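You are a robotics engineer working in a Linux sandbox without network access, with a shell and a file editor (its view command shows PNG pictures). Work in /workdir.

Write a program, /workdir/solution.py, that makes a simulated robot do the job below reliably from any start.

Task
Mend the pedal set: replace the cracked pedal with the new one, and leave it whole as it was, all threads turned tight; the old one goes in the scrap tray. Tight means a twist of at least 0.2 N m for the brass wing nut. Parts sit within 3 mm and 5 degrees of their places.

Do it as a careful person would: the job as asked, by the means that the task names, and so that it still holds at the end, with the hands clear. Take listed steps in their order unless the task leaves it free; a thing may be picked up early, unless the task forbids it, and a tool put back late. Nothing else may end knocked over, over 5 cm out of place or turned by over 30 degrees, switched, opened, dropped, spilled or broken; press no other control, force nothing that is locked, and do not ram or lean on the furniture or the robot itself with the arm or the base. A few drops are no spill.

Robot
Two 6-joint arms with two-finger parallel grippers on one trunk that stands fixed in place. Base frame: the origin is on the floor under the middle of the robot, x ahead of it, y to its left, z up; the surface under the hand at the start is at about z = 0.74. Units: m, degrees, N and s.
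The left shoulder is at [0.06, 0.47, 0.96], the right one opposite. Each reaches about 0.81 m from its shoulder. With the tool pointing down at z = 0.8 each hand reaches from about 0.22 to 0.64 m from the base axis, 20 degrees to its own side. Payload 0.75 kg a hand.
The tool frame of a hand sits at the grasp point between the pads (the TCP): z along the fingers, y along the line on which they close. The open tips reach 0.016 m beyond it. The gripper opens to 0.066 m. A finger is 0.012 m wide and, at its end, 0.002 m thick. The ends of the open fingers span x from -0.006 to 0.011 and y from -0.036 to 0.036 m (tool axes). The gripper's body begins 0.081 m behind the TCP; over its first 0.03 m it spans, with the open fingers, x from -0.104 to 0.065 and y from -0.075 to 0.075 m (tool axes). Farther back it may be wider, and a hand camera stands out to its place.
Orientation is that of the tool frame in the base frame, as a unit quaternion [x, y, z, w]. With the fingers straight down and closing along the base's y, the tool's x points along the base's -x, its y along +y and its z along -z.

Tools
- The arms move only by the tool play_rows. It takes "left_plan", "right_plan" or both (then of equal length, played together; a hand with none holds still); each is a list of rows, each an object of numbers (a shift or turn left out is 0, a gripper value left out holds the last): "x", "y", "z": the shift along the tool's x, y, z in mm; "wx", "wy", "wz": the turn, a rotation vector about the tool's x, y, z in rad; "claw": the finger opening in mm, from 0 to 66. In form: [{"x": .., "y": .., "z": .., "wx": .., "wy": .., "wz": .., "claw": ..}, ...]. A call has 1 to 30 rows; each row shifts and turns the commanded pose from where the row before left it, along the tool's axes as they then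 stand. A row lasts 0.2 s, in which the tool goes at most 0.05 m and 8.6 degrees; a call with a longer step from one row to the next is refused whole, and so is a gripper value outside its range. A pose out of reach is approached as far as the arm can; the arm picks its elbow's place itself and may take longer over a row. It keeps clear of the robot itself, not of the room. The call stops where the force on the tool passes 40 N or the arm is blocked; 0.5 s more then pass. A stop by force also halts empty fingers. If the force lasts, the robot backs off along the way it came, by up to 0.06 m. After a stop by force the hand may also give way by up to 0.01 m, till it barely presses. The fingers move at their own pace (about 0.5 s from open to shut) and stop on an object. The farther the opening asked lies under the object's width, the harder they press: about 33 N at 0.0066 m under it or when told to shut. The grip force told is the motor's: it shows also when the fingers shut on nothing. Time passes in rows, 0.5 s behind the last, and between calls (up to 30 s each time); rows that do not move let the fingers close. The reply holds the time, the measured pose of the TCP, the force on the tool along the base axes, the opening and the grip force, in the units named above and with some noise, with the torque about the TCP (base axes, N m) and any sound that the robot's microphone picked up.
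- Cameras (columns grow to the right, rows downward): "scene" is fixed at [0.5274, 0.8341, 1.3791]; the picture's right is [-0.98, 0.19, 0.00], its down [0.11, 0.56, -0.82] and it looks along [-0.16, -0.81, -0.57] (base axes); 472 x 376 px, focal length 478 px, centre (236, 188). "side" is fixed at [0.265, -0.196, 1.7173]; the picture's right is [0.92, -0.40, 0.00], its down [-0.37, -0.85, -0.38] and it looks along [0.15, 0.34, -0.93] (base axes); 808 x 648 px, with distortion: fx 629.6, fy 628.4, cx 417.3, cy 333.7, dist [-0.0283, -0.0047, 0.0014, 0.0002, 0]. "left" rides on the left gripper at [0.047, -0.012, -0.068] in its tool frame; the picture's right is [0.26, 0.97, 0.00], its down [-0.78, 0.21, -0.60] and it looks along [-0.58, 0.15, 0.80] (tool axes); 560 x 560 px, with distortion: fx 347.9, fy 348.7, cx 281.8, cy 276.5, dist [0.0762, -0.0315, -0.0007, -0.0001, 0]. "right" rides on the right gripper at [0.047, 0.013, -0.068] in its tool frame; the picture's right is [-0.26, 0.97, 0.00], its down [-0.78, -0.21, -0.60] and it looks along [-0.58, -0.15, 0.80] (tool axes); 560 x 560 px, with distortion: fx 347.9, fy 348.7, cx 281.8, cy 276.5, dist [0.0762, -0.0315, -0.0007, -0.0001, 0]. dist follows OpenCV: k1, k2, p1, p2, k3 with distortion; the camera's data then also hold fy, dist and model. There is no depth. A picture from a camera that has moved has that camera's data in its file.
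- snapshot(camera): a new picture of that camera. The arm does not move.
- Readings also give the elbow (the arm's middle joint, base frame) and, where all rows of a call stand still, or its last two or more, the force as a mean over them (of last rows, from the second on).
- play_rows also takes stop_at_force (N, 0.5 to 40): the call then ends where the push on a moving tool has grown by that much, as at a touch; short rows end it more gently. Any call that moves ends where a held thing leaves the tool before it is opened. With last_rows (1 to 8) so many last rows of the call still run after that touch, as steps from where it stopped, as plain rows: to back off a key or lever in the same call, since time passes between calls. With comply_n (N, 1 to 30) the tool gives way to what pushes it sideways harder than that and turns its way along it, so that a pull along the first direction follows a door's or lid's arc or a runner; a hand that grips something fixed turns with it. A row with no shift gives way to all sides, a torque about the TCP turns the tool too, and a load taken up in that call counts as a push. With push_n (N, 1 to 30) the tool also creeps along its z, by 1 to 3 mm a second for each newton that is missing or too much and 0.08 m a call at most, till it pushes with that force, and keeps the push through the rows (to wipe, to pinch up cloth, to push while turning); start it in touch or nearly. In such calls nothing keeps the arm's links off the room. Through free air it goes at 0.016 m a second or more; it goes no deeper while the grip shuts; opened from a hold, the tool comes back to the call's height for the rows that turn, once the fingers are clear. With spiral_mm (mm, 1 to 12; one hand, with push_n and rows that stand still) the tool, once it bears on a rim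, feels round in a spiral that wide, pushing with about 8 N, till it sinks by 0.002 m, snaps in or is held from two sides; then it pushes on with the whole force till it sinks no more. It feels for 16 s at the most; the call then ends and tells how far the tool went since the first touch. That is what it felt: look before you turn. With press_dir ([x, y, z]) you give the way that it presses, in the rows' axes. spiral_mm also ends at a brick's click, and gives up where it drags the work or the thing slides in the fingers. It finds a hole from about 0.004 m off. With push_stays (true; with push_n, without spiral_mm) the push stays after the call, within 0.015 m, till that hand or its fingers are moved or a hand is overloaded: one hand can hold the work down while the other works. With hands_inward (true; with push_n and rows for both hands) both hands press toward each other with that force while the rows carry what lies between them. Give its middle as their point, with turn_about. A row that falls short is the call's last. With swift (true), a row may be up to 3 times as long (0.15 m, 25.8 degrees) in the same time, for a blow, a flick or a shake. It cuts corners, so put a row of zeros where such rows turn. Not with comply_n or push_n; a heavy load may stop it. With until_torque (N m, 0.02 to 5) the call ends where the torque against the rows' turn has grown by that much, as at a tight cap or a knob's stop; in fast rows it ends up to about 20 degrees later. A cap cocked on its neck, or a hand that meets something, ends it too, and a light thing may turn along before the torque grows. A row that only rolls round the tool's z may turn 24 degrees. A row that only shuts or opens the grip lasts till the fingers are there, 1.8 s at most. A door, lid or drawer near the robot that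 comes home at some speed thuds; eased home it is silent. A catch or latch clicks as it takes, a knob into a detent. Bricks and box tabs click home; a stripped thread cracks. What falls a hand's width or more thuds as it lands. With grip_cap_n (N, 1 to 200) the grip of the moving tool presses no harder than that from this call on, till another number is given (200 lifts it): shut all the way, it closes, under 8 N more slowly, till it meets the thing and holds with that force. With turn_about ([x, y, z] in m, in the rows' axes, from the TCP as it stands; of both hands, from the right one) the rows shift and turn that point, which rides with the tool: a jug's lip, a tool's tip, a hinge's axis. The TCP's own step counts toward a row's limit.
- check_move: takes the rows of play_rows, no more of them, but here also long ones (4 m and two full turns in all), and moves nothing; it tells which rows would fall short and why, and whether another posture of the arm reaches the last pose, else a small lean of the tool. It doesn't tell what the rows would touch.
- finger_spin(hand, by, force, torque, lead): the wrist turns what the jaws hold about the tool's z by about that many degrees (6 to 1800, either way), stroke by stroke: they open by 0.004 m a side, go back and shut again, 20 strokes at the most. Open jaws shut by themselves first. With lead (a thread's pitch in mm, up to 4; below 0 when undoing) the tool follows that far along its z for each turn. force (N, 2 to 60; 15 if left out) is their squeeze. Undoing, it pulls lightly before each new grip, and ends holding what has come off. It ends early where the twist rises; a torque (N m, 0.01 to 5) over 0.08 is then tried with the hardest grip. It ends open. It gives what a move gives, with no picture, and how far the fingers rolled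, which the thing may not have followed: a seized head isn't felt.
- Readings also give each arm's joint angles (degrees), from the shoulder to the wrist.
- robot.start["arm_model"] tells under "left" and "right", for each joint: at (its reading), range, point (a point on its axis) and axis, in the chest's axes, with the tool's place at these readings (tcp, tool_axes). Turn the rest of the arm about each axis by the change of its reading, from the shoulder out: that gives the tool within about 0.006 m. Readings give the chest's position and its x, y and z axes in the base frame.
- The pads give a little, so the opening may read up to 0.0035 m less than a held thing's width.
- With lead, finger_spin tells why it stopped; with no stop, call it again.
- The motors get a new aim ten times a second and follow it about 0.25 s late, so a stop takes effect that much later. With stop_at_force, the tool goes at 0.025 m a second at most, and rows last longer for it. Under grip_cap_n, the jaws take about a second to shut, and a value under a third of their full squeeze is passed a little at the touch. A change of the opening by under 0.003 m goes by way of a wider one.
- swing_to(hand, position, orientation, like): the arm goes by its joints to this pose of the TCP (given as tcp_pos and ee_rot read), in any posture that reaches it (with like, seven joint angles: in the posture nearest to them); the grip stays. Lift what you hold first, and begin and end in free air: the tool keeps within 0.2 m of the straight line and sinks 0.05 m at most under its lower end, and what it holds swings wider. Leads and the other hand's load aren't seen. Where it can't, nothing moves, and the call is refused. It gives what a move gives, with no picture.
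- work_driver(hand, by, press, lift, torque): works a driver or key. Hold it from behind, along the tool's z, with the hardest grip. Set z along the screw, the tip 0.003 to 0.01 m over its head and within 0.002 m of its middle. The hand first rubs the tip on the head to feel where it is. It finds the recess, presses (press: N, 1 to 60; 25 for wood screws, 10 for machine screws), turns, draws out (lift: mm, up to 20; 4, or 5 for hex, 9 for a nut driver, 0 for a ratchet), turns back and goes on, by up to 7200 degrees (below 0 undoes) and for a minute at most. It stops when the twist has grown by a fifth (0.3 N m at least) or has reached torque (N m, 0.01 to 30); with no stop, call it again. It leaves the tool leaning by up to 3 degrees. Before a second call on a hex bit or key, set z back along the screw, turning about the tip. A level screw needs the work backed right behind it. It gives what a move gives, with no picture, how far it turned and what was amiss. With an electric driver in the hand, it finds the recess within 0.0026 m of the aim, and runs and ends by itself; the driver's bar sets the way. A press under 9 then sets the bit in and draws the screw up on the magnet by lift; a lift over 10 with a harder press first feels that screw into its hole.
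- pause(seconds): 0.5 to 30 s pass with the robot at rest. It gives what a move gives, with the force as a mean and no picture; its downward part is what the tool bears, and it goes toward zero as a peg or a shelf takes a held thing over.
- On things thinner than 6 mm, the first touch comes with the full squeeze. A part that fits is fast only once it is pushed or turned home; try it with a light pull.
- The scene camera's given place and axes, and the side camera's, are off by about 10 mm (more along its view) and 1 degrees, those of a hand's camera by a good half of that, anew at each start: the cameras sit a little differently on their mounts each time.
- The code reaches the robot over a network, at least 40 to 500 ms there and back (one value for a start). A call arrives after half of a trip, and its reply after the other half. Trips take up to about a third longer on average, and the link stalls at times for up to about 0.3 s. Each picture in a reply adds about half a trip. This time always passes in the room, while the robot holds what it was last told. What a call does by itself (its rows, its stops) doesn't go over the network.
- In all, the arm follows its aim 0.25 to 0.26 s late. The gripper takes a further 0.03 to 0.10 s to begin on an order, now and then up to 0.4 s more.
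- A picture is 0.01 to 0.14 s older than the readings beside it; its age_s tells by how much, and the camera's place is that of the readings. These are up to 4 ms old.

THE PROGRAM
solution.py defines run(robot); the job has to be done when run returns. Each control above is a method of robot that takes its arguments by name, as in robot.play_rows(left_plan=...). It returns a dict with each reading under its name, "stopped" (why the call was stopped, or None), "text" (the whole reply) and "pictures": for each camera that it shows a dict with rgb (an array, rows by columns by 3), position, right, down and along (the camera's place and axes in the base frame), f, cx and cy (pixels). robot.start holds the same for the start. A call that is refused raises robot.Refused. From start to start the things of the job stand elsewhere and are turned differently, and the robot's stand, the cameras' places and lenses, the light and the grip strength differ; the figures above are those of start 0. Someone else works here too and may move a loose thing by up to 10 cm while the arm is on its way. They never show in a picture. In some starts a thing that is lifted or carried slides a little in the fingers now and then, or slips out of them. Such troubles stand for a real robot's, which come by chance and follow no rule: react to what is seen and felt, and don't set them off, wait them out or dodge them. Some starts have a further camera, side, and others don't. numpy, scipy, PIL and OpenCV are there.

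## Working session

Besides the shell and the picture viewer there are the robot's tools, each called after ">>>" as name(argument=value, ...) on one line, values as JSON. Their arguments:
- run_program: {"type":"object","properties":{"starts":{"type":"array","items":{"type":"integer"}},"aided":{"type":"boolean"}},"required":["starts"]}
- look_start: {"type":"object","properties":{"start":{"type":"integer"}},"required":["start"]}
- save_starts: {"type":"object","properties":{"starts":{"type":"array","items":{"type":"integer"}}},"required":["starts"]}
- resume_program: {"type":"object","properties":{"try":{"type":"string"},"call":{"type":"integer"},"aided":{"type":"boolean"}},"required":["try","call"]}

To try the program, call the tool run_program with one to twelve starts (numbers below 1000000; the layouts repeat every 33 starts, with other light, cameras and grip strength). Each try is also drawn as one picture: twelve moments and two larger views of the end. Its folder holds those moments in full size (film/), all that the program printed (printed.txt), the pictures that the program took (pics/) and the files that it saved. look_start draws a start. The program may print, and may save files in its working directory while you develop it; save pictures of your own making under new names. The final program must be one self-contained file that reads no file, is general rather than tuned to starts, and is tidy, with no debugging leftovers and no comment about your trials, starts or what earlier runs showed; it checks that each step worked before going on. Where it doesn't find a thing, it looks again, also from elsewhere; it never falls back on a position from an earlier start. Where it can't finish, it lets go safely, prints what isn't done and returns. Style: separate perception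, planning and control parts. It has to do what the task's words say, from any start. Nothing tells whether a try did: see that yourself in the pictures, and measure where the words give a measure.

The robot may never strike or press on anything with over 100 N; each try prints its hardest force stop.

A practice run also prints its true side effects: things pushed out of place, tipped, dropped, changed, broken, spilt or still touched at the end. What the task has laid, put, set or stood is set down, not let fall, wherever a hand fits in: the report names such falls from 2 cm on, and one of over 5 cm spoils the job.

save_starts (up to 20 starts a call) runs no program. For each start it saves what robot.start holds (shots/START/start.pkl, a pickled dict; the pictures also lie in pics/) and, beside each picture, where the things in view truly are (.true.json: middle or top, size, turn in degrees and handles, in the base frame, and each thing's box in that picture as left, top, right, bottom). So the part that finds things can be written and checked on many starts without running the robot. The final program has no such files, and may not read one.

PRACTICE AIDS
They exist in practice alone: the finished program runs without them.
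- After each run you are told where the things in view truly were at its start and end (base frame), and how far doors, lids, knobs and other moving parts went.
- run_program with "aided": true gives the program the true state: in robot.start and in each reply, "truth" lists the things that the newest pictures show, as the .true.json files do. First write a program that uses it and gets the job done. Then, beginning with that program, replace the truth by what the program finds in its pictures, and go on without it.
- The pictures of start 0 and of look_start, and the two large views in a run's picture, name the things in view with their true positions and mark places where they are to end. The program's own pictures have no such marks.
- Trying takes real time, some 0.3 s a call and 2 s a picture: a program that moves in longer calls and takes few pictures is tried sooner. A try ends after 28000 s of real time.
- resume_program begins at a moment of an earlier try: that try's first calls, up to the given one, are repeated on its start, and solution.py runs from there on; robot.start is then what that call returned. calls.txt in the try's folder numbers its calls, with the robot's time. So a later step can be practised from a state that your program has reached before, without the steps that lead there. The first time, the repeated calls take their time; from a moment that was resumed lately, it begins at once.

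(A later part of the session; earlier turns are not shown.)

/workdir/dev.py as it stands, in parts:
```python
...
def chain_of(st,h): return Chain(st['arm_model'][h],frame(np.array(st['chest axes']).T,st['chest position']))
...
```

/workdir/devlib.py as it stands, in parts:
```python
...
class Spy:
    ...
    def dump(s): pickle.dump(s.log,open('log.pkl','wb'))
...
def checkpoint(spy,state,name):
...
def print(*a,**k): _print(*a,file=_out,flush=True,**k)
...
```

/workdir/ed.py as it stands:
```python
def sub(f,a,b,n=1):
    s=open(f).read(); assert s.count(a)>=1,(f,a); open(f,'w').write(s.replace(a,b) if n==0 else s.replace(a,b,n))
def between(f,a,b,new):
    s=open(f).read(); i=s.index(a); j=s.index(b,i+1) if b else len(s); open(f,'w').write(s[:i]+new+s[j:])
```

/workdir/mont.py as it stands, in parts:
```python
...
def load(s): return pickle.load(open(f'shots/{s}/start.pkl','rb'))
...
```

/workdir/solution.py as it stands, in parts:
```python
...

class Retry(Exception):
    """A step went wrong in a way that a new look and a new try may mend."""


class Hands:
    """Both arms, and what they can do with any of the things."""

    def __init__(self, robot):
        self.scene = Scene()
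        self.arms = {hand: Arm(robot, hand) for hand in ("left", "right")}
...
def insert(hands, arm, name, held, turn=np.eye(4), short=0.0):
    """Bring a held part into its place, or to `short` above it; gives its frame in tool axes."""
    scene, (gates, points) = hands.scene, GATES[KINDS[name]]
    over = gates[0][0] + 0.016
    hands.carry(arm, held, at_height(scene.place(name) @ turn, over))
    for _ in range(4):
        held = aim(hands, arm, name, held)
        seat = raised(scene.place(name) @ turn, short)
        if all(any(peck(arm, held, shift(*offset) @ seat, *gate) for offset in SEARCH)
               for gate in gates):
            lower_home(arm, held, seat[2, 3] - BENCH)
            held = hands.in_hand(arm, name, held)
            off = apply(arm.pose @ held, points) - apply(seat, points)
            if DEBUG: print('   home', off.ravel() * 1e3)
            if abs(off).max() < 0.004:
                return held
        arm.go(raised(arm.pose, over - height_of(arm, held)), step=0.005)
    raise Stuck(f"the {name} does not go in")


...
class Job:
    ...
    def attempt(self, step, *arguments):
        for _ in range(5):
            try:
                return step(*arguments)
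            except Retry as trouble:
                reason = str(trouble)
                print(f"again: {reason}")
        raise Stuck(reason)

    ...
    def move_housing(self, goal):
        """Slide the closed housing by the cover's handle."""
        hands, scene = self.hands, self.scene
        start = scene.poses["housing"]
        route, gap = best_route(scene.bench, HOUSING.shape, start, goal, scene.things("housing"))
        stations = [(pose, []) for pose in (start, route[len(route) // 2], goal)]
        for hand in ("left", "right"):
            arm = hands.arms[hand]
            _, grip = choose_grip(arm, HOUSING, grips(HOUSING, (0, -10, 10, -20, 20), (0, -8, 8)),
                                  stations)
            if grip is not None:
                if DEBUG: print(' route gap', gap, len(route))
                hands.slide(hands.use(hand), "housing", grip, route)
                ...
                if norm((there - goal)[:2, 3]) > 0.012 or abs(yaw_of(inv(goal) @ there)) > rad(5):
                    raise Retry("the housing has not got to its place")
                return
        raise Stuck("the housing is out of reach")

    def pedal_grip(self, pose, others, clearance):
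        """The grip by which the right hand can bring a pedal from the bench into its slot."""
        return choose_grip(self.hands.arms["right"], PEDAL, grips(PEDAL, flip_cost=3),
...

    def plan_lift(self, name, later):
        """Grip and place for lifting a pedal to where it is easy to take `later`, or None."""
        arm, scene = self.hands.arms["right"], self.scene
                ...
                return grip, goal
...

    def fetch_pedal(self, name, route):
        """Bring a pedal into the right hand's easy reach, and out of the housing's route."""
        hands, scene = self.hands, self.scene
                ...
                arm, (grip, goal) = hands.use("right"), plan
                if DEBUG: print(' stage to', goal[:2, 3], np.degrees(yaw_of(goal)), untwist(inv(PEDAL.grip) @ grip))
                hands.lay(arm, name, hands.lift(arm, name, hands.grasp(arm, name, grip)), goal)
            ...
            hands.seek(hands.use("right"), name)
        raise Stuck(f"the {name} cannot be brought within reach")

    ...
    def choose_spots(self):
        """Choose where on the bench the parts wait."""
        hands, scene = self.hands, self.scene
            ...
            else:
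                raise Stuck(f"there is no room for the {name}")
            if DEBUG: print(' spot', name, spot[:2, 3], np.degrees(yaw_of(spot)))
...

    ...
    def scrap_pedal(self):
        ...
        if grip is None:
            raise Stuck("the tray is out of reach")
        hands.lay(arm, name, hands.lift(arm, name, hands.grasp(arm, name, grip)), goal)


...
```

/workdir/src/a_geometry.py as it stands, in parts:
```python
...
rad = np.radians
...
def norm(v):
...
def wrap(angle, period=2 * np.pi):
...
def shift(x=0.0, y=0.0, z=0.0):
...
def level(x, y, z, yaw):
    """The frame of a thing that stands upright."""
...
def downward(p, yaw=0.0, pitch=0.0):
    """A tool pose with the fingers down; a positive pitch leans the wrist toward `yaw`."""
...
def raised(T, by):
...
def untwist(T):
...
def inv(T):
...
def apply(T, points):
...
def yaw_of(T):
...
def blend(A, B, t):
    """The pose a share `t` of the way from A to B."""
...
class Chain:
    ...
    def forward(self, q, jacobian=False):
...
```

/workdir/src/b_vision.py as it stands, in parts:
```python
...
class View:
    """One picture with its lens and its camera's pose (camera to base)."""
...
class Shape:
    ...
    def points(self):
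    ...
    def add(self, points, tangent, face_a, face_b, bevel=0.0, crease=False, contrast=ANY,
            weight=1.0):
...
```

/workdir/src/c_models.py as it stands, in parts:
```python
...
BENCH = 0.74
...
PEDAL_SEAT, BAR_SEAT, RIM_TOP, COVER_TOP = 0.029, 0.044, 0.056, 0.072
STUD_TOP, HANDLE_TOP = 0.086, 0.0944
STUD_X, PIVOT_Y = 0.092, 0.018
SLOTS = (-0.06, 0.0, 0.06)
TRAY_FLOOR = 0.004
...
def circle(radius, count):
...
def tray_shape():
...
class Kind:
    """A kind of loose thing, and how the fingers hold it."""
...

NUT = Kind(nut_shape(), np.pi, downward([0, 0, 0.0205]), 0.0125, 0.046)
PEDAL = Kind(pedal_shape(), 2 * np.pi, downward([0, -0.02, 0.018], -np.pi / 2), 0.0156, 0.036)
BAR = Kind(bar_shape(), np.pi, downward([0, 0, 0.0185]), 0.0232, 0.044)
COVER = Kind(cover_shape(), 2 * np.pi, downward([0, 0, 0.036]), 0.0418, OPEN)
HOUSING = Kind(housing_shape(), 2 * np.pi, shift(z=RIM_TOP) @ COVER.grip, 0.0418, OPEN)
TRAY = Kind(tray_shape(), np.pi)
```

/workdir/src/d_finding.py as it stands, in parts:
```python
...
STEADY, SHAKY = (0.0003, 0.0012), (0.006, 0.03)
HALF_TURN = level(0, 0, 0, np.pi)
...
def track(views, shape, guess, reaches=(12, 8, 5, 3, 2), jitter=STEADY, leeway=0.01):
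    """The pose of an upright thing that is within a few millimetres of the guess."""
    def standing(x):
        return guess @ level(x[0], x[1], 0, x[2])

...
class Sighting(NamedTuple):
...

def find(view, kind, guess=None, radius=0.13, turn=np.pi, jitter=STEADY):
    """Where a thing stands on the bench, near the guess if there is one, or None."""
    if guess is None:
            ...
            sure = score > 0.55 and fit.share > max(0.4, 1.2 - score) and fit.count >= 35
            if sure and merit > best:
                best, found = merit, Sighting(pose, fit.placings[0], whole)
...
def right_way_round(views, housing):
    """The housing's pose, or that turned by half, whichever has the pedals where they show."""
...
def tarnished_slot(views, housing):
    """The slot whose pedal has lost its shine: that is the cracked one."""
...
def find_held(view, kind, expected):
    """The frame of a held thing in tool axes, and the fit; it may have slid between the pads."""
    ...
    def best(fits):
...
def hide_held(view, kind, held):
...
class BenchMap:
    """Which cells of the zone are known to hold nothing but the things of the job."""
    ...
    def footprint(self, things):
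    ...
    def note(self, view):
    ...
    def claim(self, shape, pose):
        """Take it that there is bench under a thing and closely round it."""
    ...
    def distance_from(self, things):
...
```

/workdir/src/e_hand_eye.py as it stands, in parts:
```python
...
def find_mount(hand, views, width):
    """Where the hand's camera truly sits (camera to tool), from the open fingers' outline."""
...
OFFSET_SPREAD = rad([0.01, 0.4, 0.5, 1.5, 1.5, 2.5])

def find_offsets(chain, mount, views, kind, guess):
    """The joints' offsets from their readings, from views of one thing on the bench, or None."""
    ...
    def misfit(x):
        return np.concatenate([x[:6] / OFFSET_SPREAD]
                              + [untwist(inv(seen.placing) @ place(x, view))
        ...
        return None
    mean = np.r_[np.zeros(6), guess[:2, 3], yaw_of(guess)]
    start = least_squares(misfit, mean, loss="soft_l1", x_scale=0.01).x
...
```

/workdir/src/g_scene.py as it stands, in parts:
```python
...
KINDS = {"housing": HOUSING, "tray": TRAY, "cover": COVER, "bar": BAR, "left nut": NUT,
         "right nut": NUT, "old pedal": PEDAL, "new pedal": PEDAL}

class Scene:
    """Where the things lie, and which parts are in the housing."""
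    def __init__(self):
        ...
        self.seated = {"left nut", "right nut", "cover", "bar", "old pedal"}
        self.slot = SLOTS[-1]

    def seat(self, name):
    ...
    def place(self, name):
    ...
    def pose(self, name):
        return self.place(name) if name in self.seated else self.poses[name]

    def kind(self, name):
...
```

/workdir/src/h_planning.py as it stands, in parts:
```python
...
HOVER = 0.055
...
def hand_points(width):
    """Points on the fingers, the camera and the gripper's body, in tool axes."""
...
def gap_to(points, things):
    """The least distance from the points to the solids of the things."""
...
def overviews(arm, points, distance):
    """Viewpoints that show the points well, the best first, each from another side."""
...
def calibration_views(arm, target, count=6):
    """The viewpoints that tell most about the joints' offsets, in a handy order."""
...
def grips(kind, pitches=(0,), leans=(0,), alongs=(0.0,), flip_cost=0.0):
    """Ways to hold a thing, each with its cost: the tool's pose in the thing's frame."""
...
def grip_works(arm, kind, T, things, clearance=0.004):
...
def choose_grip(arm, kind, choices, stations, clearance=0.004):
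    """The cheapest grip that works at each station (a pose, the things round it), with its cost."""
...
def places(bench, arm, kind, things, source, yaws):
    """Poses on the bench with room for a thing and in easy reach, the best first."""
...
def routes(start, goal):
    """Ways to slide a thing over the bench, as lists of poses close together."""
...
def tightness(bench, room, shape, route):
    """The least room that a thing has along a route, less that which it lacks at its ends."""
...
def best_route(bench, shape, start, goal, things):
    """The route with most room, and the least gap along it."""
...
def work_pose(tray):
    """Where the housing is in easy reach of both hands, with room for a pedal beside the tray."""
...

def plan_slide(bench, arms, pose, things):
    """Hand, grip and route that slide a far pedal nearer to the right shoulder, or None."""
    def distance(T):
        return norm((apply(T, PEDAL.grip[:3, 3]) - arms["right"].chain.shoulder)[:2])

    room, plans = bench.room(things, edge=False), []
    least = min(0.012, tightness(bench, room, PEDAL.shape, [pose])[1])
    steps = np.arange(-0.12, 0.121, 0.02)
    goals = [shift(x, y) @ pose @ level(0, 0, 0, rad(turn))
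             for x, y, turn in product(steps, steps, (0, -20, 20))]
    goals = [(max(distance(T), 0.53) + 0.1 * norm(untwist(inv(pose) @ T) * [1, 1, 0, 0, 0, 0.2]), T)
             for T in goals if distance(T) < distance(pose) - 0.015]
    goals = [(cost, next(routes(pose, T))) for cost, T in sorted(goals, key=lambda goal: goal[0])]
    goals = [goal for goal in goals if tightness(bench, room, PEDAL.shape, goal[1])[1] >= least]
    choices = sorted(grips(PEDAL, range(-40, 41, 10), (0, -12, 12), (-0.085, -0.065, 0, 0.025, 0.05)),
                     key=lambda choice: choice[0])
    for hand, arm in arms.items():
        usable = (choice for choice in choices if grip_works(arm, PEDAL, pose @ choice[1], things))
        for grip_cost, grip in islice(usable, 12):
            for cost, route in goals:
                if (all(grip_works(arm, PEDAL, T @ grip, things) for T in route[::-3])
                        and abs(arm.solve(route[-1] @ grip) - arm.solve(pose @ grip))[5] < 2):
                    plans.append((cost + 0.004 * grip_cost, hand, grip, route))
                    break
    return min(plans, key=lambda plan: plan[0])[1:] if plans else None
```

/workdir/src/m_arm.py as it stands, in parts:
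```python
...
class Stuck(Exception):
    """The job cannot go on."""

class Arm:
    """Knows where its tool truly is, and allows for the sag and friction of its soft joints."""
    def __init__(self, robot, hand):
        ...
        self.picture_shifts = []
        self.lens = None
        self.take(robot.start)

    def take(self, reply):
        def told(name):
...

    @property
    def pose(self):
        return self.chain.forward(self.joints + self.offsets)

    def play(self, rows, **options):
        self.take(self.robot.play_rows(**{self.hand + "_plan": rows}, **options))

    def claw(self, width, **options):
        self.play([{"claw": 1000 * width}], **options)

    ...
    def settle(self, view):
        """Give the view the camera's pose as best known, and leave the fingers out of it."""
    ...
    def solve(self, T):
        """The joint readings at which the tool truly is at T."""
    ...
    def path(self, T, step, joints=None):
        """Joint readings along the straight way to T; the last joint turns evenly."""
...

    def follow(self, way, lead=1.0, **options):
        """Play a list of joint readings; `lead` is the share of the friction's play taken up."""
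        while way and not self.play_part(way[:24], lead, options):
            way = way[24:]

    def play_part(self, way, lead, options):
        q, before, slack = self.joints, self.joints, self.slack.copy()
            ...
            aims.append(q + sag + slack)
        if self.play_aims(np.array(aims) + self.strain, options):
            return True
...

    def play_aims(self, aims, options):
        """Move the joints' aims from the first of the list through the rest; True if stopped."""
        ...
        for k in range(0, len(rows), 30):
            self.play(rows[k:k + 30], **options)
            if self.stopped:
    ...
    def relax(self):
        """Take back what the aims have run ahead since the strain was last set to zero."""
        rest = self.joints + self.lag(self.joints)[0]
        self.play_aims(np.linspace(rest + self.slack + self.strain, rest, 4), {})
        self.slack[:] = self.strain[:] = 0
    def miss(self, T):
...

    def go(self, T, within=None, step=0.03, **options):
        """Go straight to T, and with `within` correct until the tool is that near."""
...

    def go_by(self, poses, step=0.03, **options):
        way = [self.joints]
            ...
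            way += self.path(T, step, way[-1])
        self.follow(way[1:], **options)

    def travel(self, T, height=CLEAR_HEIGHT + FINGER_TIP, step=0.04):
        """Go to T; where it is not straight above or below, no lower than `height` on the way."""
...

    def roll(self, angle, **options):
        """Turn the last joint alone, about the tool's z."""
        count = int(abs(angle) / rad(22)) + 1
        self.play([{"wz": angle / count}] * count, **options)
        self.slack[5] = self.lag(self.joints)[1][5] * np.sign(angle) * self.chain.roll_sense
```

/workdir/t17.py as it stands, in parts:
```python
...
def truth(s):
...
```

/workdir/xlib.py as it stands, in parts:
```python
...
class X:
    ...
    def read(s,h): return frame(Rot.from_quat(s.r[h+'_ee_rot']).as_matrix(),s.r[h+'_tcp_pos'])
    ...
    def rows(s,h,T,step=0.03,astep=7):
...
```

```bash
cd /workdir && cat dev.py vl.py dry.py && sed -n 1,40p t17.py
```

```text
import build,pickle,glob,json
DEBUG=0
exec(compile(build.source(),'src','exec'))
from mont import load,montage,save
from vl import getlog,gam
np.set_printoptions(precision=3,suppress=True,linewidth=200)
def chain_of(st,h): return Chain(st['arm_model'][h],frame(np.array(st['chest axes']).T,st['chest position']))
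def draw(V,S,T,im=None,z=1,col=(0,255,0),org=(0,0),nrm=0):
    if im is None: im=cv2.resize(gam(V.rgb),None,fx=z,fy=z,interpolation=cv2.INTER_CUBIC)
    P,uv,n,t=S.outline(V,T); f=lambda a:tuple(np.round(((a-org+.5)*z-.5)*8).astype(int).tolist())
    for a,b in zip(uv,n):
        cv2.circle(im,f(a),8,col,-1,cv2.LINE_AA,3)
        if nrm: cv2.line(im,f(a),f(a+nrm*b),(255,0,0),1,cv2.LINE_AA,3)
    return im
def truthT(truth,name='housing cover'):
    t=[t for t in truth if t['name']==name][0]; return level(*t['centre'][:2],.74,rad(t['yaw']))
def views(run,idx=None):
    L=getlog(run); out=[]
    for i in (idx if idx is not None else range(len(L))):
        e=L[i]; V=View(e['pic']); V.e=e
        if 'tool' in e: V.tool=e['tool']; V.joints=e['joints']; V.width=e['width']; V.pose=e['tool']@e['mount']; V.mount=e['mount']; hide_fingers(V,e['mount'],e['width'])
        out.append(V)
    return out
def ortho(V,T,xr,yr,z,res=.00025,grid=.01,mask=False):
    xs=np.arange(xr[0],xr[1],res)+res/2; ys=np.arange(yr[1],yr[0],-res)-res/2
    X,Y=np.meshgrid(xs,ys); uv=V.project(apply(T,np.stack([X,Y,np.full_like(X,z)],-1))).astype(np.float32)
    im=cv2.remap(gam(V.rgb),uv,None,cv2.INTER_CUBIC)
    if grid:
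        for x in np.arange(np.ceil(xr[0]/grid),xr[1]/grid):
            for y in np.arange(np.ceil(yr[0]/grid),yr[1]/grid):
                p=(int((x*grid-xr[0])/res),int((yr[1]-y*grid)/res)); cv2.circle(im,p,2 if x%5==0 and y%5==0 else 1,(255,0,0) if x==0 or y==0 else (0,255,0),-1)
    return im
def state(path):
    import io,builtins
    class U(pickle.Unpickler):
        def persistent_load(s,i): return None
    builtins._G=globals(); return U(open(path,'rb')).load()[2]
def fit_shape(make,p0,obs,prior=.002,reaches=(8,5,3,2,2),pp=(.006,.006,1e-5,1e-5,1e-5,.03),jit=(.0004,.0015),fixed=()):
    """obs: list of (views, T). returns params, poses"""
    names=list(p0); p=np.array([p0[n] for n in names],float); Ts=[T for _,T in obs]; n=len(p); VV=[(g,v) for g,(vs,_) in enumerate(obs) for v in vs]
    x=np.r_[p,np.zeros(6*len(obs)+6*len(VV))]; x0=x.copy(); W=1/np.r_[[1e-6 if k in fixed else prior for k in names],np.tile(pp,len(obs)),np.tile(np.repeat(jit,3),len(VV))]**2
    for reach in reaches:
      for sc in (reach/2,reach/4):
        S=make(**dict(zip(names,x[:n]))); D=[]
        for e in np.eye(n):
            t=make(**dict(zip(names,x[:n]+1e-8*e))).table; D.append((t[:,:3]-S.table[:,:3])/1e-8 if len(t)==len(S.table) else 0*S.table[:,:3])
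        S.table=np.c_[S.table,np.hstack(D)]; Hm=np.diag(W); g=W*(x0-x); sh=[]; TT=[]
        for k,(gi,v) in enumerate(VV):
            a=n+6*gi; b=n+6*len(obs)+6*k; T=twist(x[b:b+6])@inv(v.pose)@Ts[gi]@twist(x[a:a+6]); TT.append(T)
            P,uv,nr,rows=S.outline(v,T); off,st=v.edges(uv,nr,reach,rows[:,12:15]);
            s=st/(1+(off/sc)**2); pk=np.arange(len(P)),s.argmax(1); gap=off[pk]; w=s[pk]/max(sc,.6)**2; sh.append(((abs(gap)<1.2)&(st[pk]>0)).mean())
            C=apply(T,P); sl=nr*v.focal/C[:,2:]; sl=np.c_[sl,-(sl*C[:,:2]).sum(1)/C[:,2]]; so=sl@T[:3,:3]
            J=np.c_[(rows[:,18:].reshape(len(P),n,3)*so[:,None]).sum(2),so,np.cross(P,so),sl,np.cross(C,sl)]; c=np.r_[np.arange(n),a+np.arange(6),b+np.arange(6)]
            Hm[np.ix_(c,c)]+=J.T@(J*w[:,None]); g[c]+=J.T@(w*gap)
        x=x+np.linalg.solve(Hm,g)
    sd=np.sqrt(np.diag(np.linalg.inv(Hm)))
    print(' '.join('%s=%.2f(%.2f)'%(k,a*1e3,b*1e3) for k,a,b in zip(names,x,sd))); print('shares',np.array(sh))
    return dict(zip(names,x[:n])),[Ts[g]@twist(x[n+6*g:n+6*g+6]) for g in range(len(obs))],[(v,T) for (_,v),T in zip(VV,TT)]
def sheet(S,VT,cols=3,size=520,name='v/m.png'):
    ims=[]
    for v,T in VT:
        uv=S.outline(v,T)[1]; c=(uv.min(0)+uv.max(0))/2; r=max((uv.max(0)-uv.min(0)).max()/2+10,30); z=size/(2*r); o=c-r
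        im=cv2.warpAffine(gam(v.rgb),np.array([[z,0,(.5-o[0])*z-.5],[0,z,(.5-o[1])*z-.5]]),(size,size),flags=cv2.INTER_CUBIC); ims.append(draw(v,S,T,im,z,org=o))
    save(name,montage(ims,cols))
import sys,pickle,glob
from mont import *
def getlog(run,start=None):
    if isinstance(run,str) and ':' in run: run,start=run.split(':')
    d=sorted(glob.glob(f'runs/{int(run):03d}_'+('*' if start is None else f'start{start}')))[0]
    return pickle.load(open(d+'/log.pkl','rb'))
def gam(i,g=.7): return (255*(i/255.)**g).astype(np.uint8)
if __name__=='__main__':
    L=getlog(sys.argv[1]); idx=list(map(int,sys.argv[3:])) or range(len(L))
    ims=[]
    for i in idx:
        im=gam(L[i]['pic']['rgb']); cv2.putText(im,f"{i} {L[i]['tag']}",(5,15),0,0.5,(0,255,0),1); ims.append(im)
    save('v/m.png',montage(ims,int(sys.argv[2])))
import sys,time
from t17 import *
import dev
class Fake:
    def __init__(s,st): s.start=st
LOG=[]
def follow(self,way,lead=1.0,**o):
    for q in way:
        lim=self.chain.limits
        if (q<lim[:,0]).any() or (q>lim[:,1]).any(): LOG.append('LIMIT %s'%np.degrees(q).round())
        if abs(q-self.joints).max()>rad(30): LOG.append('JUMP %s %s'%(np.degrees(self.joints).round(),np.degrees(q).round()))
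        self.joints=q
Arm.follow=follow
Arm.claw=lambda s,w,**o:setattr(s,'width',max(w,getattr(s,'exp',0)))
Arm.roll=lambda s,a,**o:setattr(s,'joints',s.joints+np.eye(6)[5]*a*s.chain.roll_sense)
def look(self,arm,T=None):
    if T is not None: arm.travel(T)
Hands.look=look
def recheck(self,arm,name): arm.exp=KINDS[name].width
Hands.recheck=recheck
Hands.in_hand=lambda s,a,n,h:h
def setup(s,edit=None):
    st=load(s); tr=truth(s); J=Job(Fake(st)); P=dict(housing=tr['H'],tray=tr['T']); P['new pedal']=tr['P']
    if edit: edit(P)
    g=J.scene.bench.grid; ty=round((tr['T'][1,3]+.002)/.05)*.05-.002 if s not in(8,31) else -.302; tx=tr['T'][0,3]
    card=max(.63,max(apply(P[n],KINDS[n].shape.corners)[...,0].max() for n in ('housing','new pedal'))+.02)
    J.scene.bench.bare=(g[...,1]>ty-.095)&(g[...,1]<ty+.74)&~((abs(g[...,1]-ty-.696)<.014)&(abs(g[...,0]-tx)<.13))&(g[...,0]<card)
    def seek(self,arm,name):
        T=self.scene.poses.setdefault(name,P[name]); n=len(list(islice(overviews(arm,apply(T,KINDS[name].shape.corners).reshape(-1,3),.29),2)))
        if n<2: LOG.append('FEW VIEWS %s %d'%(name,n))
        return T
    def calibrate(self,arm,name):
        V=calibration_views(arm,apply(self.seek(arm,name),[0,0,.04])); 
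        if len(V)<6: LOG.append('CAL %d'%len(V))
        for T in V: arm.travel(T)
    Hands.seek=seek; Hands.calibrate=calibrate; dev.right_way_round=lambda v,h:h; dev.tarnished_slot=lambda v,h:.06
    return J
def picture(J,ims):
    b=J.scene.bench; im=np.dstack([b.bare*120+60]*3).astype(np.uint8)
    im[b.footprint([(HOUSING.shape,J.home)])>0]=(150,150,220); im[b.footprint([(PEDAL.shape,J.p0)])>0]=(150,220,220)
    for (n,T),c in zip(J.scene.poses.items(),[(130,70,30),(200,30,30),(255,220,0),(255,0,255),(0,0,255),(170,100,50),(255,255,200),(0,90,0)]): im[b.footprint([(KINDS[n].shape,T)])>0]=c
    im=cv2.resize(np.ascontiguousarray(im[::-1,::-1]),None,fx=1.25,fy=1.25,interpolation=cv2.INTER_NEAREST); ims.append(np.pad(im,((2,2),(2,2),(0,0))))
if __name__=='__main__':
    ims=[]; S=list(map(int,sys.argv[1:])) or range(33); dev.DEBUG=len(S)==1
    for s in S:
        LOG.clear(); t0=time.time(); J=setup(s); J.p0=truth(s)['P']
        sl=Hands.slide; Hands.slide=lambda self,arm,name,g,r,sl=sl:(LOG.append('slide %s %s'%(arm.hand,name)),sl(self,arm,name,g,r))
        try:
            J.survey(); J.arrange(); J.choose_spots()
            for n in ('left nut','right nut','cover','bar'): J.attempt(J.take_off,n)
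            J.scrap_pedal()
        except Stuck as e: LOG.append('STUCK %s'%e)
        Hands.slide=sl
        print(s,'%.0fs'%(time.time()-t0),[l for l in LOG if l!='slide left housing'][:5],flush=True); picture(J,ims); cv2.putText(ims[-1],str(s),(3,14),0,.5,(255,0,0),2)
    save('v/m.png',montage(ims,5))
from dev import *
import time
def truth(s):
    th={}
    for f in glob.glob(f'shots/{s}/pics/*.true.json'):
        for t in json.load(open(f))['things']: th[t['name']]=t
    o={}
    t=th.get('housing cover'); o['H']=level(*t['centre'][:2],.74,rad(t['yaw']))
    t=th['new pedal']; o['P']=level(*t['centre'][:2],.74,rad(t['yaw']))@shift(-.0065,.03)
    t=th['brass scrap']; o['T']=level(*t['top'][:2],.74,rad(t['yaw']+90))
    return o
import dev; 
if __name__=='__main__':
  for s in range(33):
    st=load(s); tr=truth(s); out=[]
    for h,n,K in (('left','H',HOUSING),('right','T',TRAY),('right','P',PEDAL)):
        V=View(st['pictures'][h]); M,f=find_mount(h,[V],.066); V.pose=V.pose@inv(camera_mount(h))@M; hide_fingers(V,M,.066); t0=time.time()
        T=find(V,K,jitter=SHAKY); wh=T and T.whole; T=T and T.pose
        out.append(n+(' none' if T is None else ' %s %.0f'%(np.round((T[:2,3]-tr[n][:2,3])*1e3),np.degrees(wrap(yaw_of(T)-yaw_of(tr[n]),K.period)))+' w%.2f'%wh))
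    print(s,' | '.join(out),'%.1fs'%(time.time()-t0))
```

View /workdir/start0/pics/000_side.png

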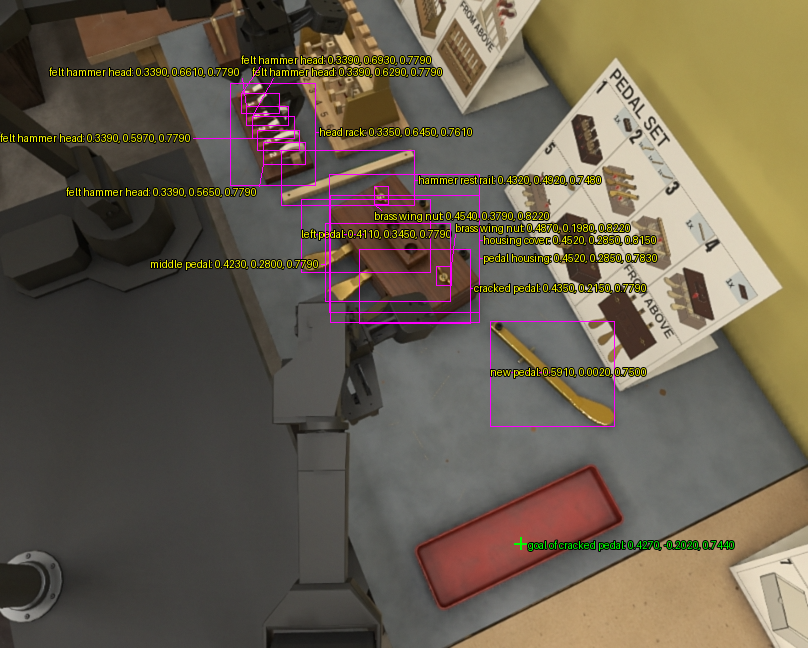

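```bash
cd /workdir && cat runs/026_start28/trace.txt | tail -48 | cut -c1-170; cat > t20.py <<'EOF'
from t17 import *
st=load(0); c=chain_of(st,'right'); print(np.degrees(c.limits).T,c.roll_sense,c.points[0],c.axes[0])
for s in range(33):
    tr=truth(s); nuts={}
    for f in glob.glob(f'shots/{s}/pics/*.true.json'):
        for t in json.load(open(f))['things']:
            if 'wing' in t['name']: nuts[round(t['centre'][1],2)]=t['yaw']
    P=tr['P']@shift(.0065,-.03)
    print(s,'H',tr['H'][:2,3],'%.0f'%np.degrees(yaw_of(tr['H'])),'P',P[:2,3],'%.0f'%np.degrees(yaw_of(P)),'T',tr['T'][:2,3],'%.0f'%np.degrees(yaw_of(tr['T'])),[round(np.degrees(wrap(rad(y)-yaw_of(tr['H']),np.pi))) for y in nuts.values()])
EOF
python3 t20.py
```

```text
[[-175. -104.    2. -175. -105. -175.]
 [ 175.   70.  178.  175.  126.  175.]] 1.0 [ 0.06  -0.47   0.912] [0. 0. 1.]
0 H [0.452 0.285] -80 P [0.591 0.002] 20 T [ 0.427 -0.202] 0 [0, 0]
1 H [0.46  0.134] -148 P [ 0.476 -0.07 ] 73 T [ 0.427 -0.202] 0 [0, 0]
2 H [0.438 0.146] -125 P [ 0.453 -0.074] -82 T [ 0.427 -0.252] 0 [0, 0]
3 H [0.428 0.1  ] -70 P [ 0.54  -0.176] 39 T [ 0.477 -0.352] 0 [0, 0]
4 H [0.434 0.152] -68 P [ 0.442 -0.088] -112 T [ 0.427 -0.252] 0 [0, 0]
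5 H [0.502 0.134] -76 P [ 0.374 -0.079] -80 T [ 0.427 -0.252] 0 [0, 0]
6 H [0.45 0.03] -120 P [ 0.47 -0.21] -106 T [ 0.477 -0.352] 0 [0, 0]
7 H [0.465 0.278] -146 P [0.522 0.039] -74 T [ 0.477 -0.202] 0 [0, 0]
8 H [0.539 0.15 ] -84 P [ 0.542 -0.055] -103 T [ 0.55  -0.214] 171 [0, 0]
9 H [0.438 0.132] -134 P [ 0.368 -0.069] -89 T [ 0.427 -0.202] 0 [0, 0]
10 H [0.473 0.098] -55 P [ 0.449 -0.152] -87 T [ 0.527 -0.302] 0 [0, 0]
11 H [0.44  0.079] -61 P [ 0.384 -0.145] -95 T [ 0.427 -0.302] 0 [0, 0]
12 H [0.531 0.121] -66 P [ 0.41  -0.147] -114 T [ 0.477 -0.302] 0 [0, 0]
13 H [0.475 0.104] -105 P [ 0.42  -0.197] -122 T [ 0.477 -0.352] 0 [0, 0]
14 H [0.482 0.191] -57 P [ 0.511 -0.068] -83 T [ 0.427 -0.252] 0 [0, 0]
15 H [0.481 0.089] -111 P [ 0.354 -0.153] -100 T [ 0.427 -0.302] 0 [0, 0]
16 H [0.516 0.206] -64 P [ 0.486 -0.066] -78 T [ 0.427 -0.302] 0 [0, 0]
17 H [0.518 0.22 ] -143 P [ 0.482 -0.044] 101 T [ 0.427 -0.202] 0 [0, 0]
18 H [0.556 0.224] -37 P [ 0.559 -0.013] -80 T [ 0.477 -0.252] 0 [0, 0]
19 H [0.482 0.076] -107 P [ 0.452 -0.149] -82 T [ 0.427 -0.302] 0 [0, 0]
20 H [0.57  0.217] -123 P [ 0.453 -0.011] 84 T [ 0.477 -0.202] 0 [0, 0]
21 H [0.467 0.108] -51 P [ 0.529 -0.135] -97 T [ 0.477 -0.252] 0 [0, 0]
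22 H [0.56  0.174] -146 P [ 0.601 -0.036] 90 T [ 0.527 -0.252] 0 [0, 0]
23 H [0.504 0.226] -51 P [ 0.387 -0.034] -89 T [ 0.427 -0.252] 0 [0, 0]
24 H [0.439 0.034] -84 P [ 0.612 -0.03 ] 11 T [ 0.477 -0.252] 0 [0, 0]
25 H [0.445 0.16 ] -39 P [ 0.481 -0.141] -99 T [ 0.477 -0.252] 0 [0, 0]
26 H [0.431 0.087] -107 P [ 0.488 -0.136] 94 T [ 0.427 -0.302] 0 [0, 0]
27 H [0.45  0.276] -75 P [ 0.508 -0.016] -102 T [ 0.477 -0.202] 0 [0, 0]
28 H [0.453 0.217] -91 P [ 0.381 -0.015] 78 T [ 0.427 -0.202] 0 [0, 0]
29 H [0.541 0.131] -79 P [ 0.448 -0.091] -86 T [ 0.477 -0.202] 0 [0, 0]
30 H [0.441 0.046] -46 P [ 0.498 -0.186] -96 T [ 0.427 -0.302] 0 [0, 0]
31 H [0.408 0.102] -108 P [ 0.437 -0.11 ] -91 T [ 0.488 -0.225] 174 [0, 0]
32 H [0.536 0.188] -53 P [ 0.495 -0.07 ] -102 T [ 0.477 -0.252] 0 [0, 0]cat: runs/026_start28/trace.txt: No such file or directory
```

```bash
cd /workdir && ls runs | tail -5; ls runs/026_start28 runs/025_start28; for f in runs/02[56]_start28/*.txt; do echo $f; done; tail -45 runs/026_start28/printed.txt | cut -c1-170; find runs/026_start28 -name 'trace*'
```

```text
022_start28
023_start28
024_start28
025_start28
026_start28
runs/025_start28:
calls.txt
film
film.png
log.pkl
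pics
printed.txt
solution.py
trace.txt

runs/026_start28:
calls.txt
film
film.png
printed.txt
solution.py
runs/025_start28/calls.txt
runs/025_start28/printed.txt
runs/025_start28/trace.txt
runs/026_start28/calls.txt
runs/026_start28/printed.txt
4:0.90/12.7 8:0.97/12.7 12:1.00/12.8 15:1.11/12.8 19:1.15/12.8 24:0.65/13.4 28:0.65/13.9 31:1.10/14.6 35:1.23/14.7 39:1.28/14.9 43:1.34/14.9 47:1.39/14.9 51:1.46/15.0 55:
```

```bash
cd /workdir && tail -52 runs/025_start28/trace.txt | cut -c1-170
```

```text
 seek housing True (array([343.97,  69.49]), '-90.9', '0.70')
 seek right nut True (array([ 277.07, -124.93]), '68.2', '1.00')
  recheck right nut [ 0.45 -0.81  0.89]
  reach right nut [ 1.17 -1.64  0.85  1.13  1.04  1.58]
  width 0.012
  held right nut share 0.84 n 37 [ 0.04  0.11  0.5   1.8   2.16 -6.87] [ 0.24  0.13  0.46  9.37 10.11  6.42]
  aim held share 0.93 n 41 [  0.28   0.14  -0.07   4.02 -20.17  14.34]
  aim track share 0.84 n 68 [ 0.78  0.75 -0.52] [0.37 0.38 1.37]
   above [ 0.76 -0.92  5.39 -8.03  0.19  0.86]
     at [-0.    0.69 -5.27  1.73 -2.69 -1.18] [-1.9 -1.5  3.3]
   down -1.2 [-2.6 -2.6  5.3]
  held right nut share 0.86 n 38 [ 0.38  0.17 -0.43  9.93 -4.33 -4.22] [ 0.25  0.14  0.49 10.39 11.65  7.86]
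   home [-0.43 -0.32 -0.73]
1 0.0119 179 [ 0.67  0.46 26.29 -1.   -1.67 25.71] [1.2 2.6 6.6] 0.12
2 0.0121 180 [-0.4  -0.55 25.6  -0.08 -1.53 25.29] [5.5 4.6 0.2] 0.17
3 0.012 179 [-0.45 -3.04 22.69  2.72 -2.71 22.34] [-5.1 -8.2 -0.6] 0.15
4 0.012 179 [ 0.66 -3.12 27.38  0.56 -3.41 27.2 ] [-0.8 -3.3 -0.1] 0.11
5 0.012 179 [-0.73 -4.75 23.9   2.4  -1.81 23.41] [-2.  -5.6  0.5] 0.17
6 0.012 180 [ 1.84 -3.01 23.99  0.67 -4.52 23.55] [ 0.2 -0.3 -0.6] 0.19
7 0.0122 179 [ 0.56 -3.62 23.93  0.56 -3.62 23.54] [4.6 7.4 0.6] 0.13
8 0.0121 179 [ 3.13 -1.78 22.   -0.7  -5.83 21.41] [-6.4 -8.1 -0.4] 0.13
9 0.0124 179 [ 0.56 -3.82 20.17  1.24 -3.21 19.76] [ 2.5  4.4 -0.2] 0.18
10 0.0118 179 [-0.26 -2.53 24.46 -0.06 -2.63 24.17] [2.3 3.2 0.2] 0.2
11 0.0119 179 [-0.76 -2.44 22.3   0.13 -2.23 22.41] [-3.4 -7.2 -0.6] 0.19
12 0.0122 180 [ 0.13 -2.43 20.59  0.13 -2.63 20.18] [ 5.8  8.  -0.1] 0.18
  [736] stopped in row 7 (right hand): the torque grew by the amount asked; the commanded pose is now the measured one
13 0.0121 37 [ 0.24 -2.12 20.59  0.45 -2.61 20.47] [1.4 1.7 0.1] -0.15
  t 0.3 0.33 0.0122
  t 2.0 0.44 0.0121
  t 2.8 0.45 0.0121
  t 4.3 0.61 0.0121
  t 6.0 0.47 0.0122
  t 7.4 0.46 0.0122
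  t 8.9 0.43 0.0122
  t 10.1 0.53 0.0122
  t 11.7 0.58 0.0122
  t 13.2 0.57 0.0124
  t 14.6 0.58 0.0122
  t 16.5 0.55 0.0122
  t 17.6 0.63 0.0122
  t 19.0 0.71 0.0122
  t 20.9 0.65 0.0122
  t 22.3 0.63 0.0122
  t 23.6 0.69 0.0122
  t 25.3 0.68 0.0122
  t 26.7 0.69 0.0122
  t 28.2 0.71 0.0123
  t 29.5 0.8 0.0123
  t 31.1 0.71 0.0123
  t 32.3 0.8 0.0123
  t 34.2 0.76 0.0123
  t 35.6 0.88 0.0124
```

```bash
cd /workdir && cp -r src src_bak3 && cat > /tmp/p1.py <<'EOF'
import sys; sys.path.insert(0,'/workdir')
from ed import *
# ---- models
sub('src/c_models.py','downward([0, 0, 0.0205]), 0.0125, 0.046)','downward([0, 0, 0.0205]), 0.0122, 0.03)')
sub('src/c_models.py','TRAY = Kind(tray_shape(), np.pi)\n','''TRAY = Kind(tray_shape(), np.pi)

# The nut's hub is an octagon, whose flats lie this far from the plane of the wings.
FLATS = rad(22.5)
''')
# ---- finding
sub('src/d_finding.py','def find(view, kind, guess=None, radius=0.13, turn=np.pi, jitter=STEADY):\n    """Where a thing stands on the bench, near the guess if there is one, or None."""',
 'def find(view, kind, guess=None, radius=0.13, turn=np.pi, jitter=STEADY, twins=()):\n    """Where a thing stands on the bench, near the guess and not where a twin does, or None."""')
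sub('src/d_finding.py','''            if sure and merit > best:''','''            if sure and merit > best and all(norm((pose - T)[:2, 3]) > 0.015 for T in twins):''')
# ---- hand eye
between('src/e_hand_eye.py','def find_offsets(','    def standing','''def find_offsets(chain, mount, known, views, kind, guess):
    """The joints' offsets from their readings, from views of one thing on the bench, or None."""
''')
sub('src/e_hand_eye.py','[x[:6] / OFFSET_SPREAD]','[(x[:6] - known) / OFFSET_SPREAD]')
sub('src/e_hand_eye.py','mean = np.r_[np.zeros(6), guess','mean = np.r_[known, guess')
open('src/e_hand_eye.py','w').write(open('src_bak3/e_hand_eye.py').read()) if 0 else None
s=open('src/e_hand_eye.py').read().rstrip()+'''


def first_joint_offsets(chains, poses):
    """The turns of the two arms' first joints that make them agree on a thing's pose, or None."""
    point, spread = poses[0][:3, 3], np.array([0.0015, 0.0015, 0.012])
    effects = [np.r_[np.cross(chain.axes[0], point - chain.points[0])[:2], chain.axes[0][2]]
               for chain in chains]
    A = np.c_[effects[0], -effects[1]] / spread[:, None]
    b = np.r_[(poses[1] - poses[0])[:2, 3], yaw_of(inv(poses[0]) @ poses[1])] / spread
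    turns = np.linalg.solve(A.T @ A + np.eye(2) / rad(0.8) ** 2, A.T @ b)
    if DEBUG: print('  first joints', np.degrees(turns), b, A @ turns - b)
    return turns if norm(A @ turns - b) < 3 and abs(turns).max() < rad(3) else None


'''
open('src/e_hand_eye.py','w').write(s)
# ---- scene
sub('src/g_scene.py','''        self.slot = SLOTS[-1]
''','''        self.askew = {}                 # a seated part's frame in that of its place
        self.slot = SLOTS[-1]
''')
sub('src/g_scene.py','''        return self.place(name) if name in self.seated else self.poses[name]
''','''        if name in self.seated:
            return self.place(name) @ self.askew.get(name, np.eye(4))
        return self.poses[name]

    def twins(self, name):
        return [pose for other, pose in self.poses.items()
                if other != name and KINDS[other] is KINDS[name]]

    def forget(self, name):
        self.poses.pop(name, None)
        self.askew.pop(name, None)
        self.seated.discard(name)
''')
# ---- arm
sub('src/m_arm.py','''class Arm:''','''class Retry(Exception):
    """A step went wrong in a way that a new look and a new try may mend."""


class Dropped(Retry):
    """What the fingers held has slipped out."""


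class Arm:''')
sub('src/m_arm.py','''        self.lens = None
''','''        self.lens = None
        self.load = None                # the name of the thing in the fingers
        self.held = np.eye(4)           # and its frame in tool axes
''')
sub('src/m_arm.py','''    def play(self, rows, **options):
        self.take(self.robot.play_rows(**{self.hand + "_plan": rows}, **options))
''','''    @property
    def load_pose(self):
        return self.pose @ self.held

    def play(self, rows, **options):
        self.take(self.robot.play_rows(**{self.hand + "_plan": rows}, **options))
        if self.load and self.width < KINDS[self.load].width - 0.005:
            raise Dropped(f"the {self.load} slipped out")
''')
between('src/m_arm.py','    def go(self','    def go_by','''    def resistance(self, since):
        """How much farther the aim has run ahead of the tool than when the strain was `since`."""
        return norm(self.chain.forward(self.joints, True)[1][:3] @ (self.strain - since))

    def go(self, T, within=None, step=0.03):
        """Go straight to T, and with `within` correct until that near or held back."""
        self.follow(self.path(T, step))
        strain = self.strain.copy()
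        for _ in range(5 if within else 0):
            if self.stopped or self.miss(T) < within or self.resistance(strain) > 0.005:
                break
            self.follow(self.path(T, step), lead=0.7)

    def bring(self, pose, within=None, step=0.03):
        """The same for the thing in the fingers."""
        self.go(pose @ inv(self.held), within, step)

''')
sub('src/m_arm.py','def go_by(self, poses, step=0.03, **options):','def go_by(self, poses, step=0.03):')
sub('src/m_arm.py','self.follow(way[1:], **options)','self.follow(way[1:])')
sub('src/m_arm.py','def follow(self, way, lead=1.0, **options):','def follow(self, way, lead=1.0):')
sub('src/m_arm.py','self.play_part(way[:24], lead, options)','self.play_part(way[:24], lead)')
sub('src/m_arm.py','def play_part(self, way, lead, options):','def play_part(self, way, lead):')
sub('src/m_arm.py','self.play_aims(np.array(aims) + self.strain, options)','self.play_aims(np.array(aims) + self.strain)')
sub('src/m_arm.py','def play_aims(self, aims, options):','def play_aims(self, aims):')
sub('src/m_arm.py','self.play(rows[k:k + 30], **options)','self.play(rows[k:k + 30])')
sub('src/m_arm.py','rest, 4), {})','rest, 4))')
sub('src/m_arm.py','def roll(self, angle, **options):','def roll(self, angle):')
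sub('src/m_arm.py','[{"wz": angle / count}] * count, **options)','[{"wz": angle / count}] * count)')
sub('src/m_arm.py','''    def claw(self, width, **options):
        self.play([{"claw": 1000 * width}], **options)''','''    def claw(self, width):
        self.load = None
        self.play([{"claw": 1000 * width}])''')
EOF
python3 /tmp/p1.py
cat > src/n_skills.py <<'EOF'
# ======================================================================================
# Control: looking, taking and laying down
# ======================================================================================

CARRY_HEIGHT = BENCH + STUD_TOP + 0.012


class Hands:
    """Both arms, and what they can do with any of the things."""

    def __init__(self, robot):
        self.scene = Scene()
        self.arms = {hand: Arm(robot, hand) for hand in ("left", "right")}
        self.calibrated = set()
        self.early_views = []           # kept until the two arms agree on where things are
        for hand, arm in self.arms.items():
            view = View(robot.start["pictures"][hand])
            view.joints, view.width = arm.joints, arm.width
            arm.mount = find_mount(hand, [view], arm.width)[0]
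            arm.lens = arm.settle(view)

    def park(self, arm):
        T = downward([0.3, arm.chain.shoulder[1], 1.0])
        if norm((T - arm.pose)[:3, 3]) > 0.03:
            arm.travel(T, BENCH + 0.19)

    def use(self, hand):
        """The arm, with the other one out of its way."""
        self.park(self.arms["left" if hand == "right" else "right"])
        return self.arms[hand]

    def look(self, arm, T=None):
        """A view, from T if that is given; it also tells how a held thing now sits."""
        if T is not None:
            arm.travel(T)
        view = arm.look()
        if arm.load:
            arm.held, fit = find_held(view, KINDS[arm.load], arm.held)
            if DEBUG: print('  held', arm.load, 'share %.2f n %d' % (fit.share, fit.count), fit.x * 1e3)
            hide_held(view, KINDS[arm.load], arm.held)
        if self.early_views is None:
            self.scene.bench.note(view)
        else:
            self.early_views.append((arm, view))
        return view

    def seek(self, arm, name):
        """Find a thing on the bench: where it was, or else anywhere in the zone."""
        kind, guess = self.scene.kind(name), self.scene.poses.get(name)
        jitter = STEADY if arm.hand in self.calibrated else SHAKY
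        turn = rad(80) if guess is not None and name in ("housing", "cover") else np.pi
        if guess is None and (seen := find(arm.lens, kind, jitter=SHAKY)):
            guess = seen.pose
        patch = np.array(list(product((-0.13, 0.13), (-0.13, 0.0, 0.13), [0.0])))
        stations = sorted((np.array([0.45, y, BENCH]) for y in (-0.26, -0.03, 0.2)),
                          key=lambda p: abs(p[1] - (arm.chain.shoulder[1] / 2 if guess is None
                                                    else guess[1, 3])))
        aimed = guess is not None
        for _ in range(7):
            if not aimed and not stations:
                break
            points = (apply(guess, kind.shape.corners).reshape(-1, 3) if aimed
                      else stations.pop(0) + patch)
            distance = 0.17 if kind is NUT and aimed else 0.29
            seen = None
            for T in islice(overviews(arm, points, distance), 2):
                seen = find(self.look(arm, T), kind, guess, 0.13 if aimed else 0.25, turn, jitter,
                            self.scene.twins(name))
                if seen:
                    break
            if DEBUG: print(' seek', name, aimed, seen and (seen.pose[:2, 3] * 1e3, '%.1f' % np.degrees(yaw_of(seen.pose)), '%.2f' % seen.whole))
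            if seen and (seen.whole > 0.85 or aimed and norm((seen.pose - guess)[:2, 3]) < 0.02):
                self.scene.poses[name] = seen.pose
                self.scene.bench.claim(kind.shape, seen.pose)
                return seen.pose
            aimed, guess = seen is not None, seen.pose if seen else guess
        raise Stuck(f"the {name} is not to be found")

    def calibrate(self, arm, name):
        """Learn the camera's mount and the joints' offsets from views all round a thing."""
        kind = self.scene.kind(name)
        for _ in range(3):
            guess = self.seek(arm, name)
            views = [self.look(arm, T) for T in calibration_views(arm, apply(guess, [0, 0, 0.04]))]
            if len(views) < 4:
                break
            arm.mount = find_mount(arm.hand, views, arm.width)[0]
            result = find_offsets(arm.chain, arm.mount, arm.offsets,
                                  [arm.settle(view) for view in views], kind, guess)
            if result:
                arm.offsets, self.scene.poses[name] = result
                self.calibrated.add(arm.hand)
                return [arm.settle(view) for view in views]
        raise Stuck(f"the {arm.hand} hand's camera gives no steady view of the {name}")

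    def agree(self, name, seen_by):
        """Let both arms see one thing, and set their first joints' offsets so that they agree.

        `seen_by` tells for each thing which hand has found it. The map of the bench begins here.
        """
        scene, arms = self.scene, self.arms
        right = self.seek(self.use("right"), name)
        left = self.seek(self.use("left"), name)
        turns = first_joint_offsets([arms["left"].chain, arms["right"].chain], [left, right])
        if turns is None:
            raise Retry(f"the hands do not agree where the {name} is")
        scene.bench, moves = BenchMap(), {}
        for hand, turn in zip(("left", "right"), turns):
            before = arms[hand].pose
            arms[hand].offsets[0] += turn
            moves[hand] = arms[hand].pose @ inv(before)
        for thing, hand in {**seen_by, name: "left"}.items():
            scene.poses[thing] = moves[hand] @ scene.poses[thing]
            scene.bench.claim(KINDS[thing].shape, scene.poses[thing])
        for arm, view in self.early_views:
            scene.bench.note(arm.settle(view))
        self.early_views = None

    def still_there(self, arm, name):
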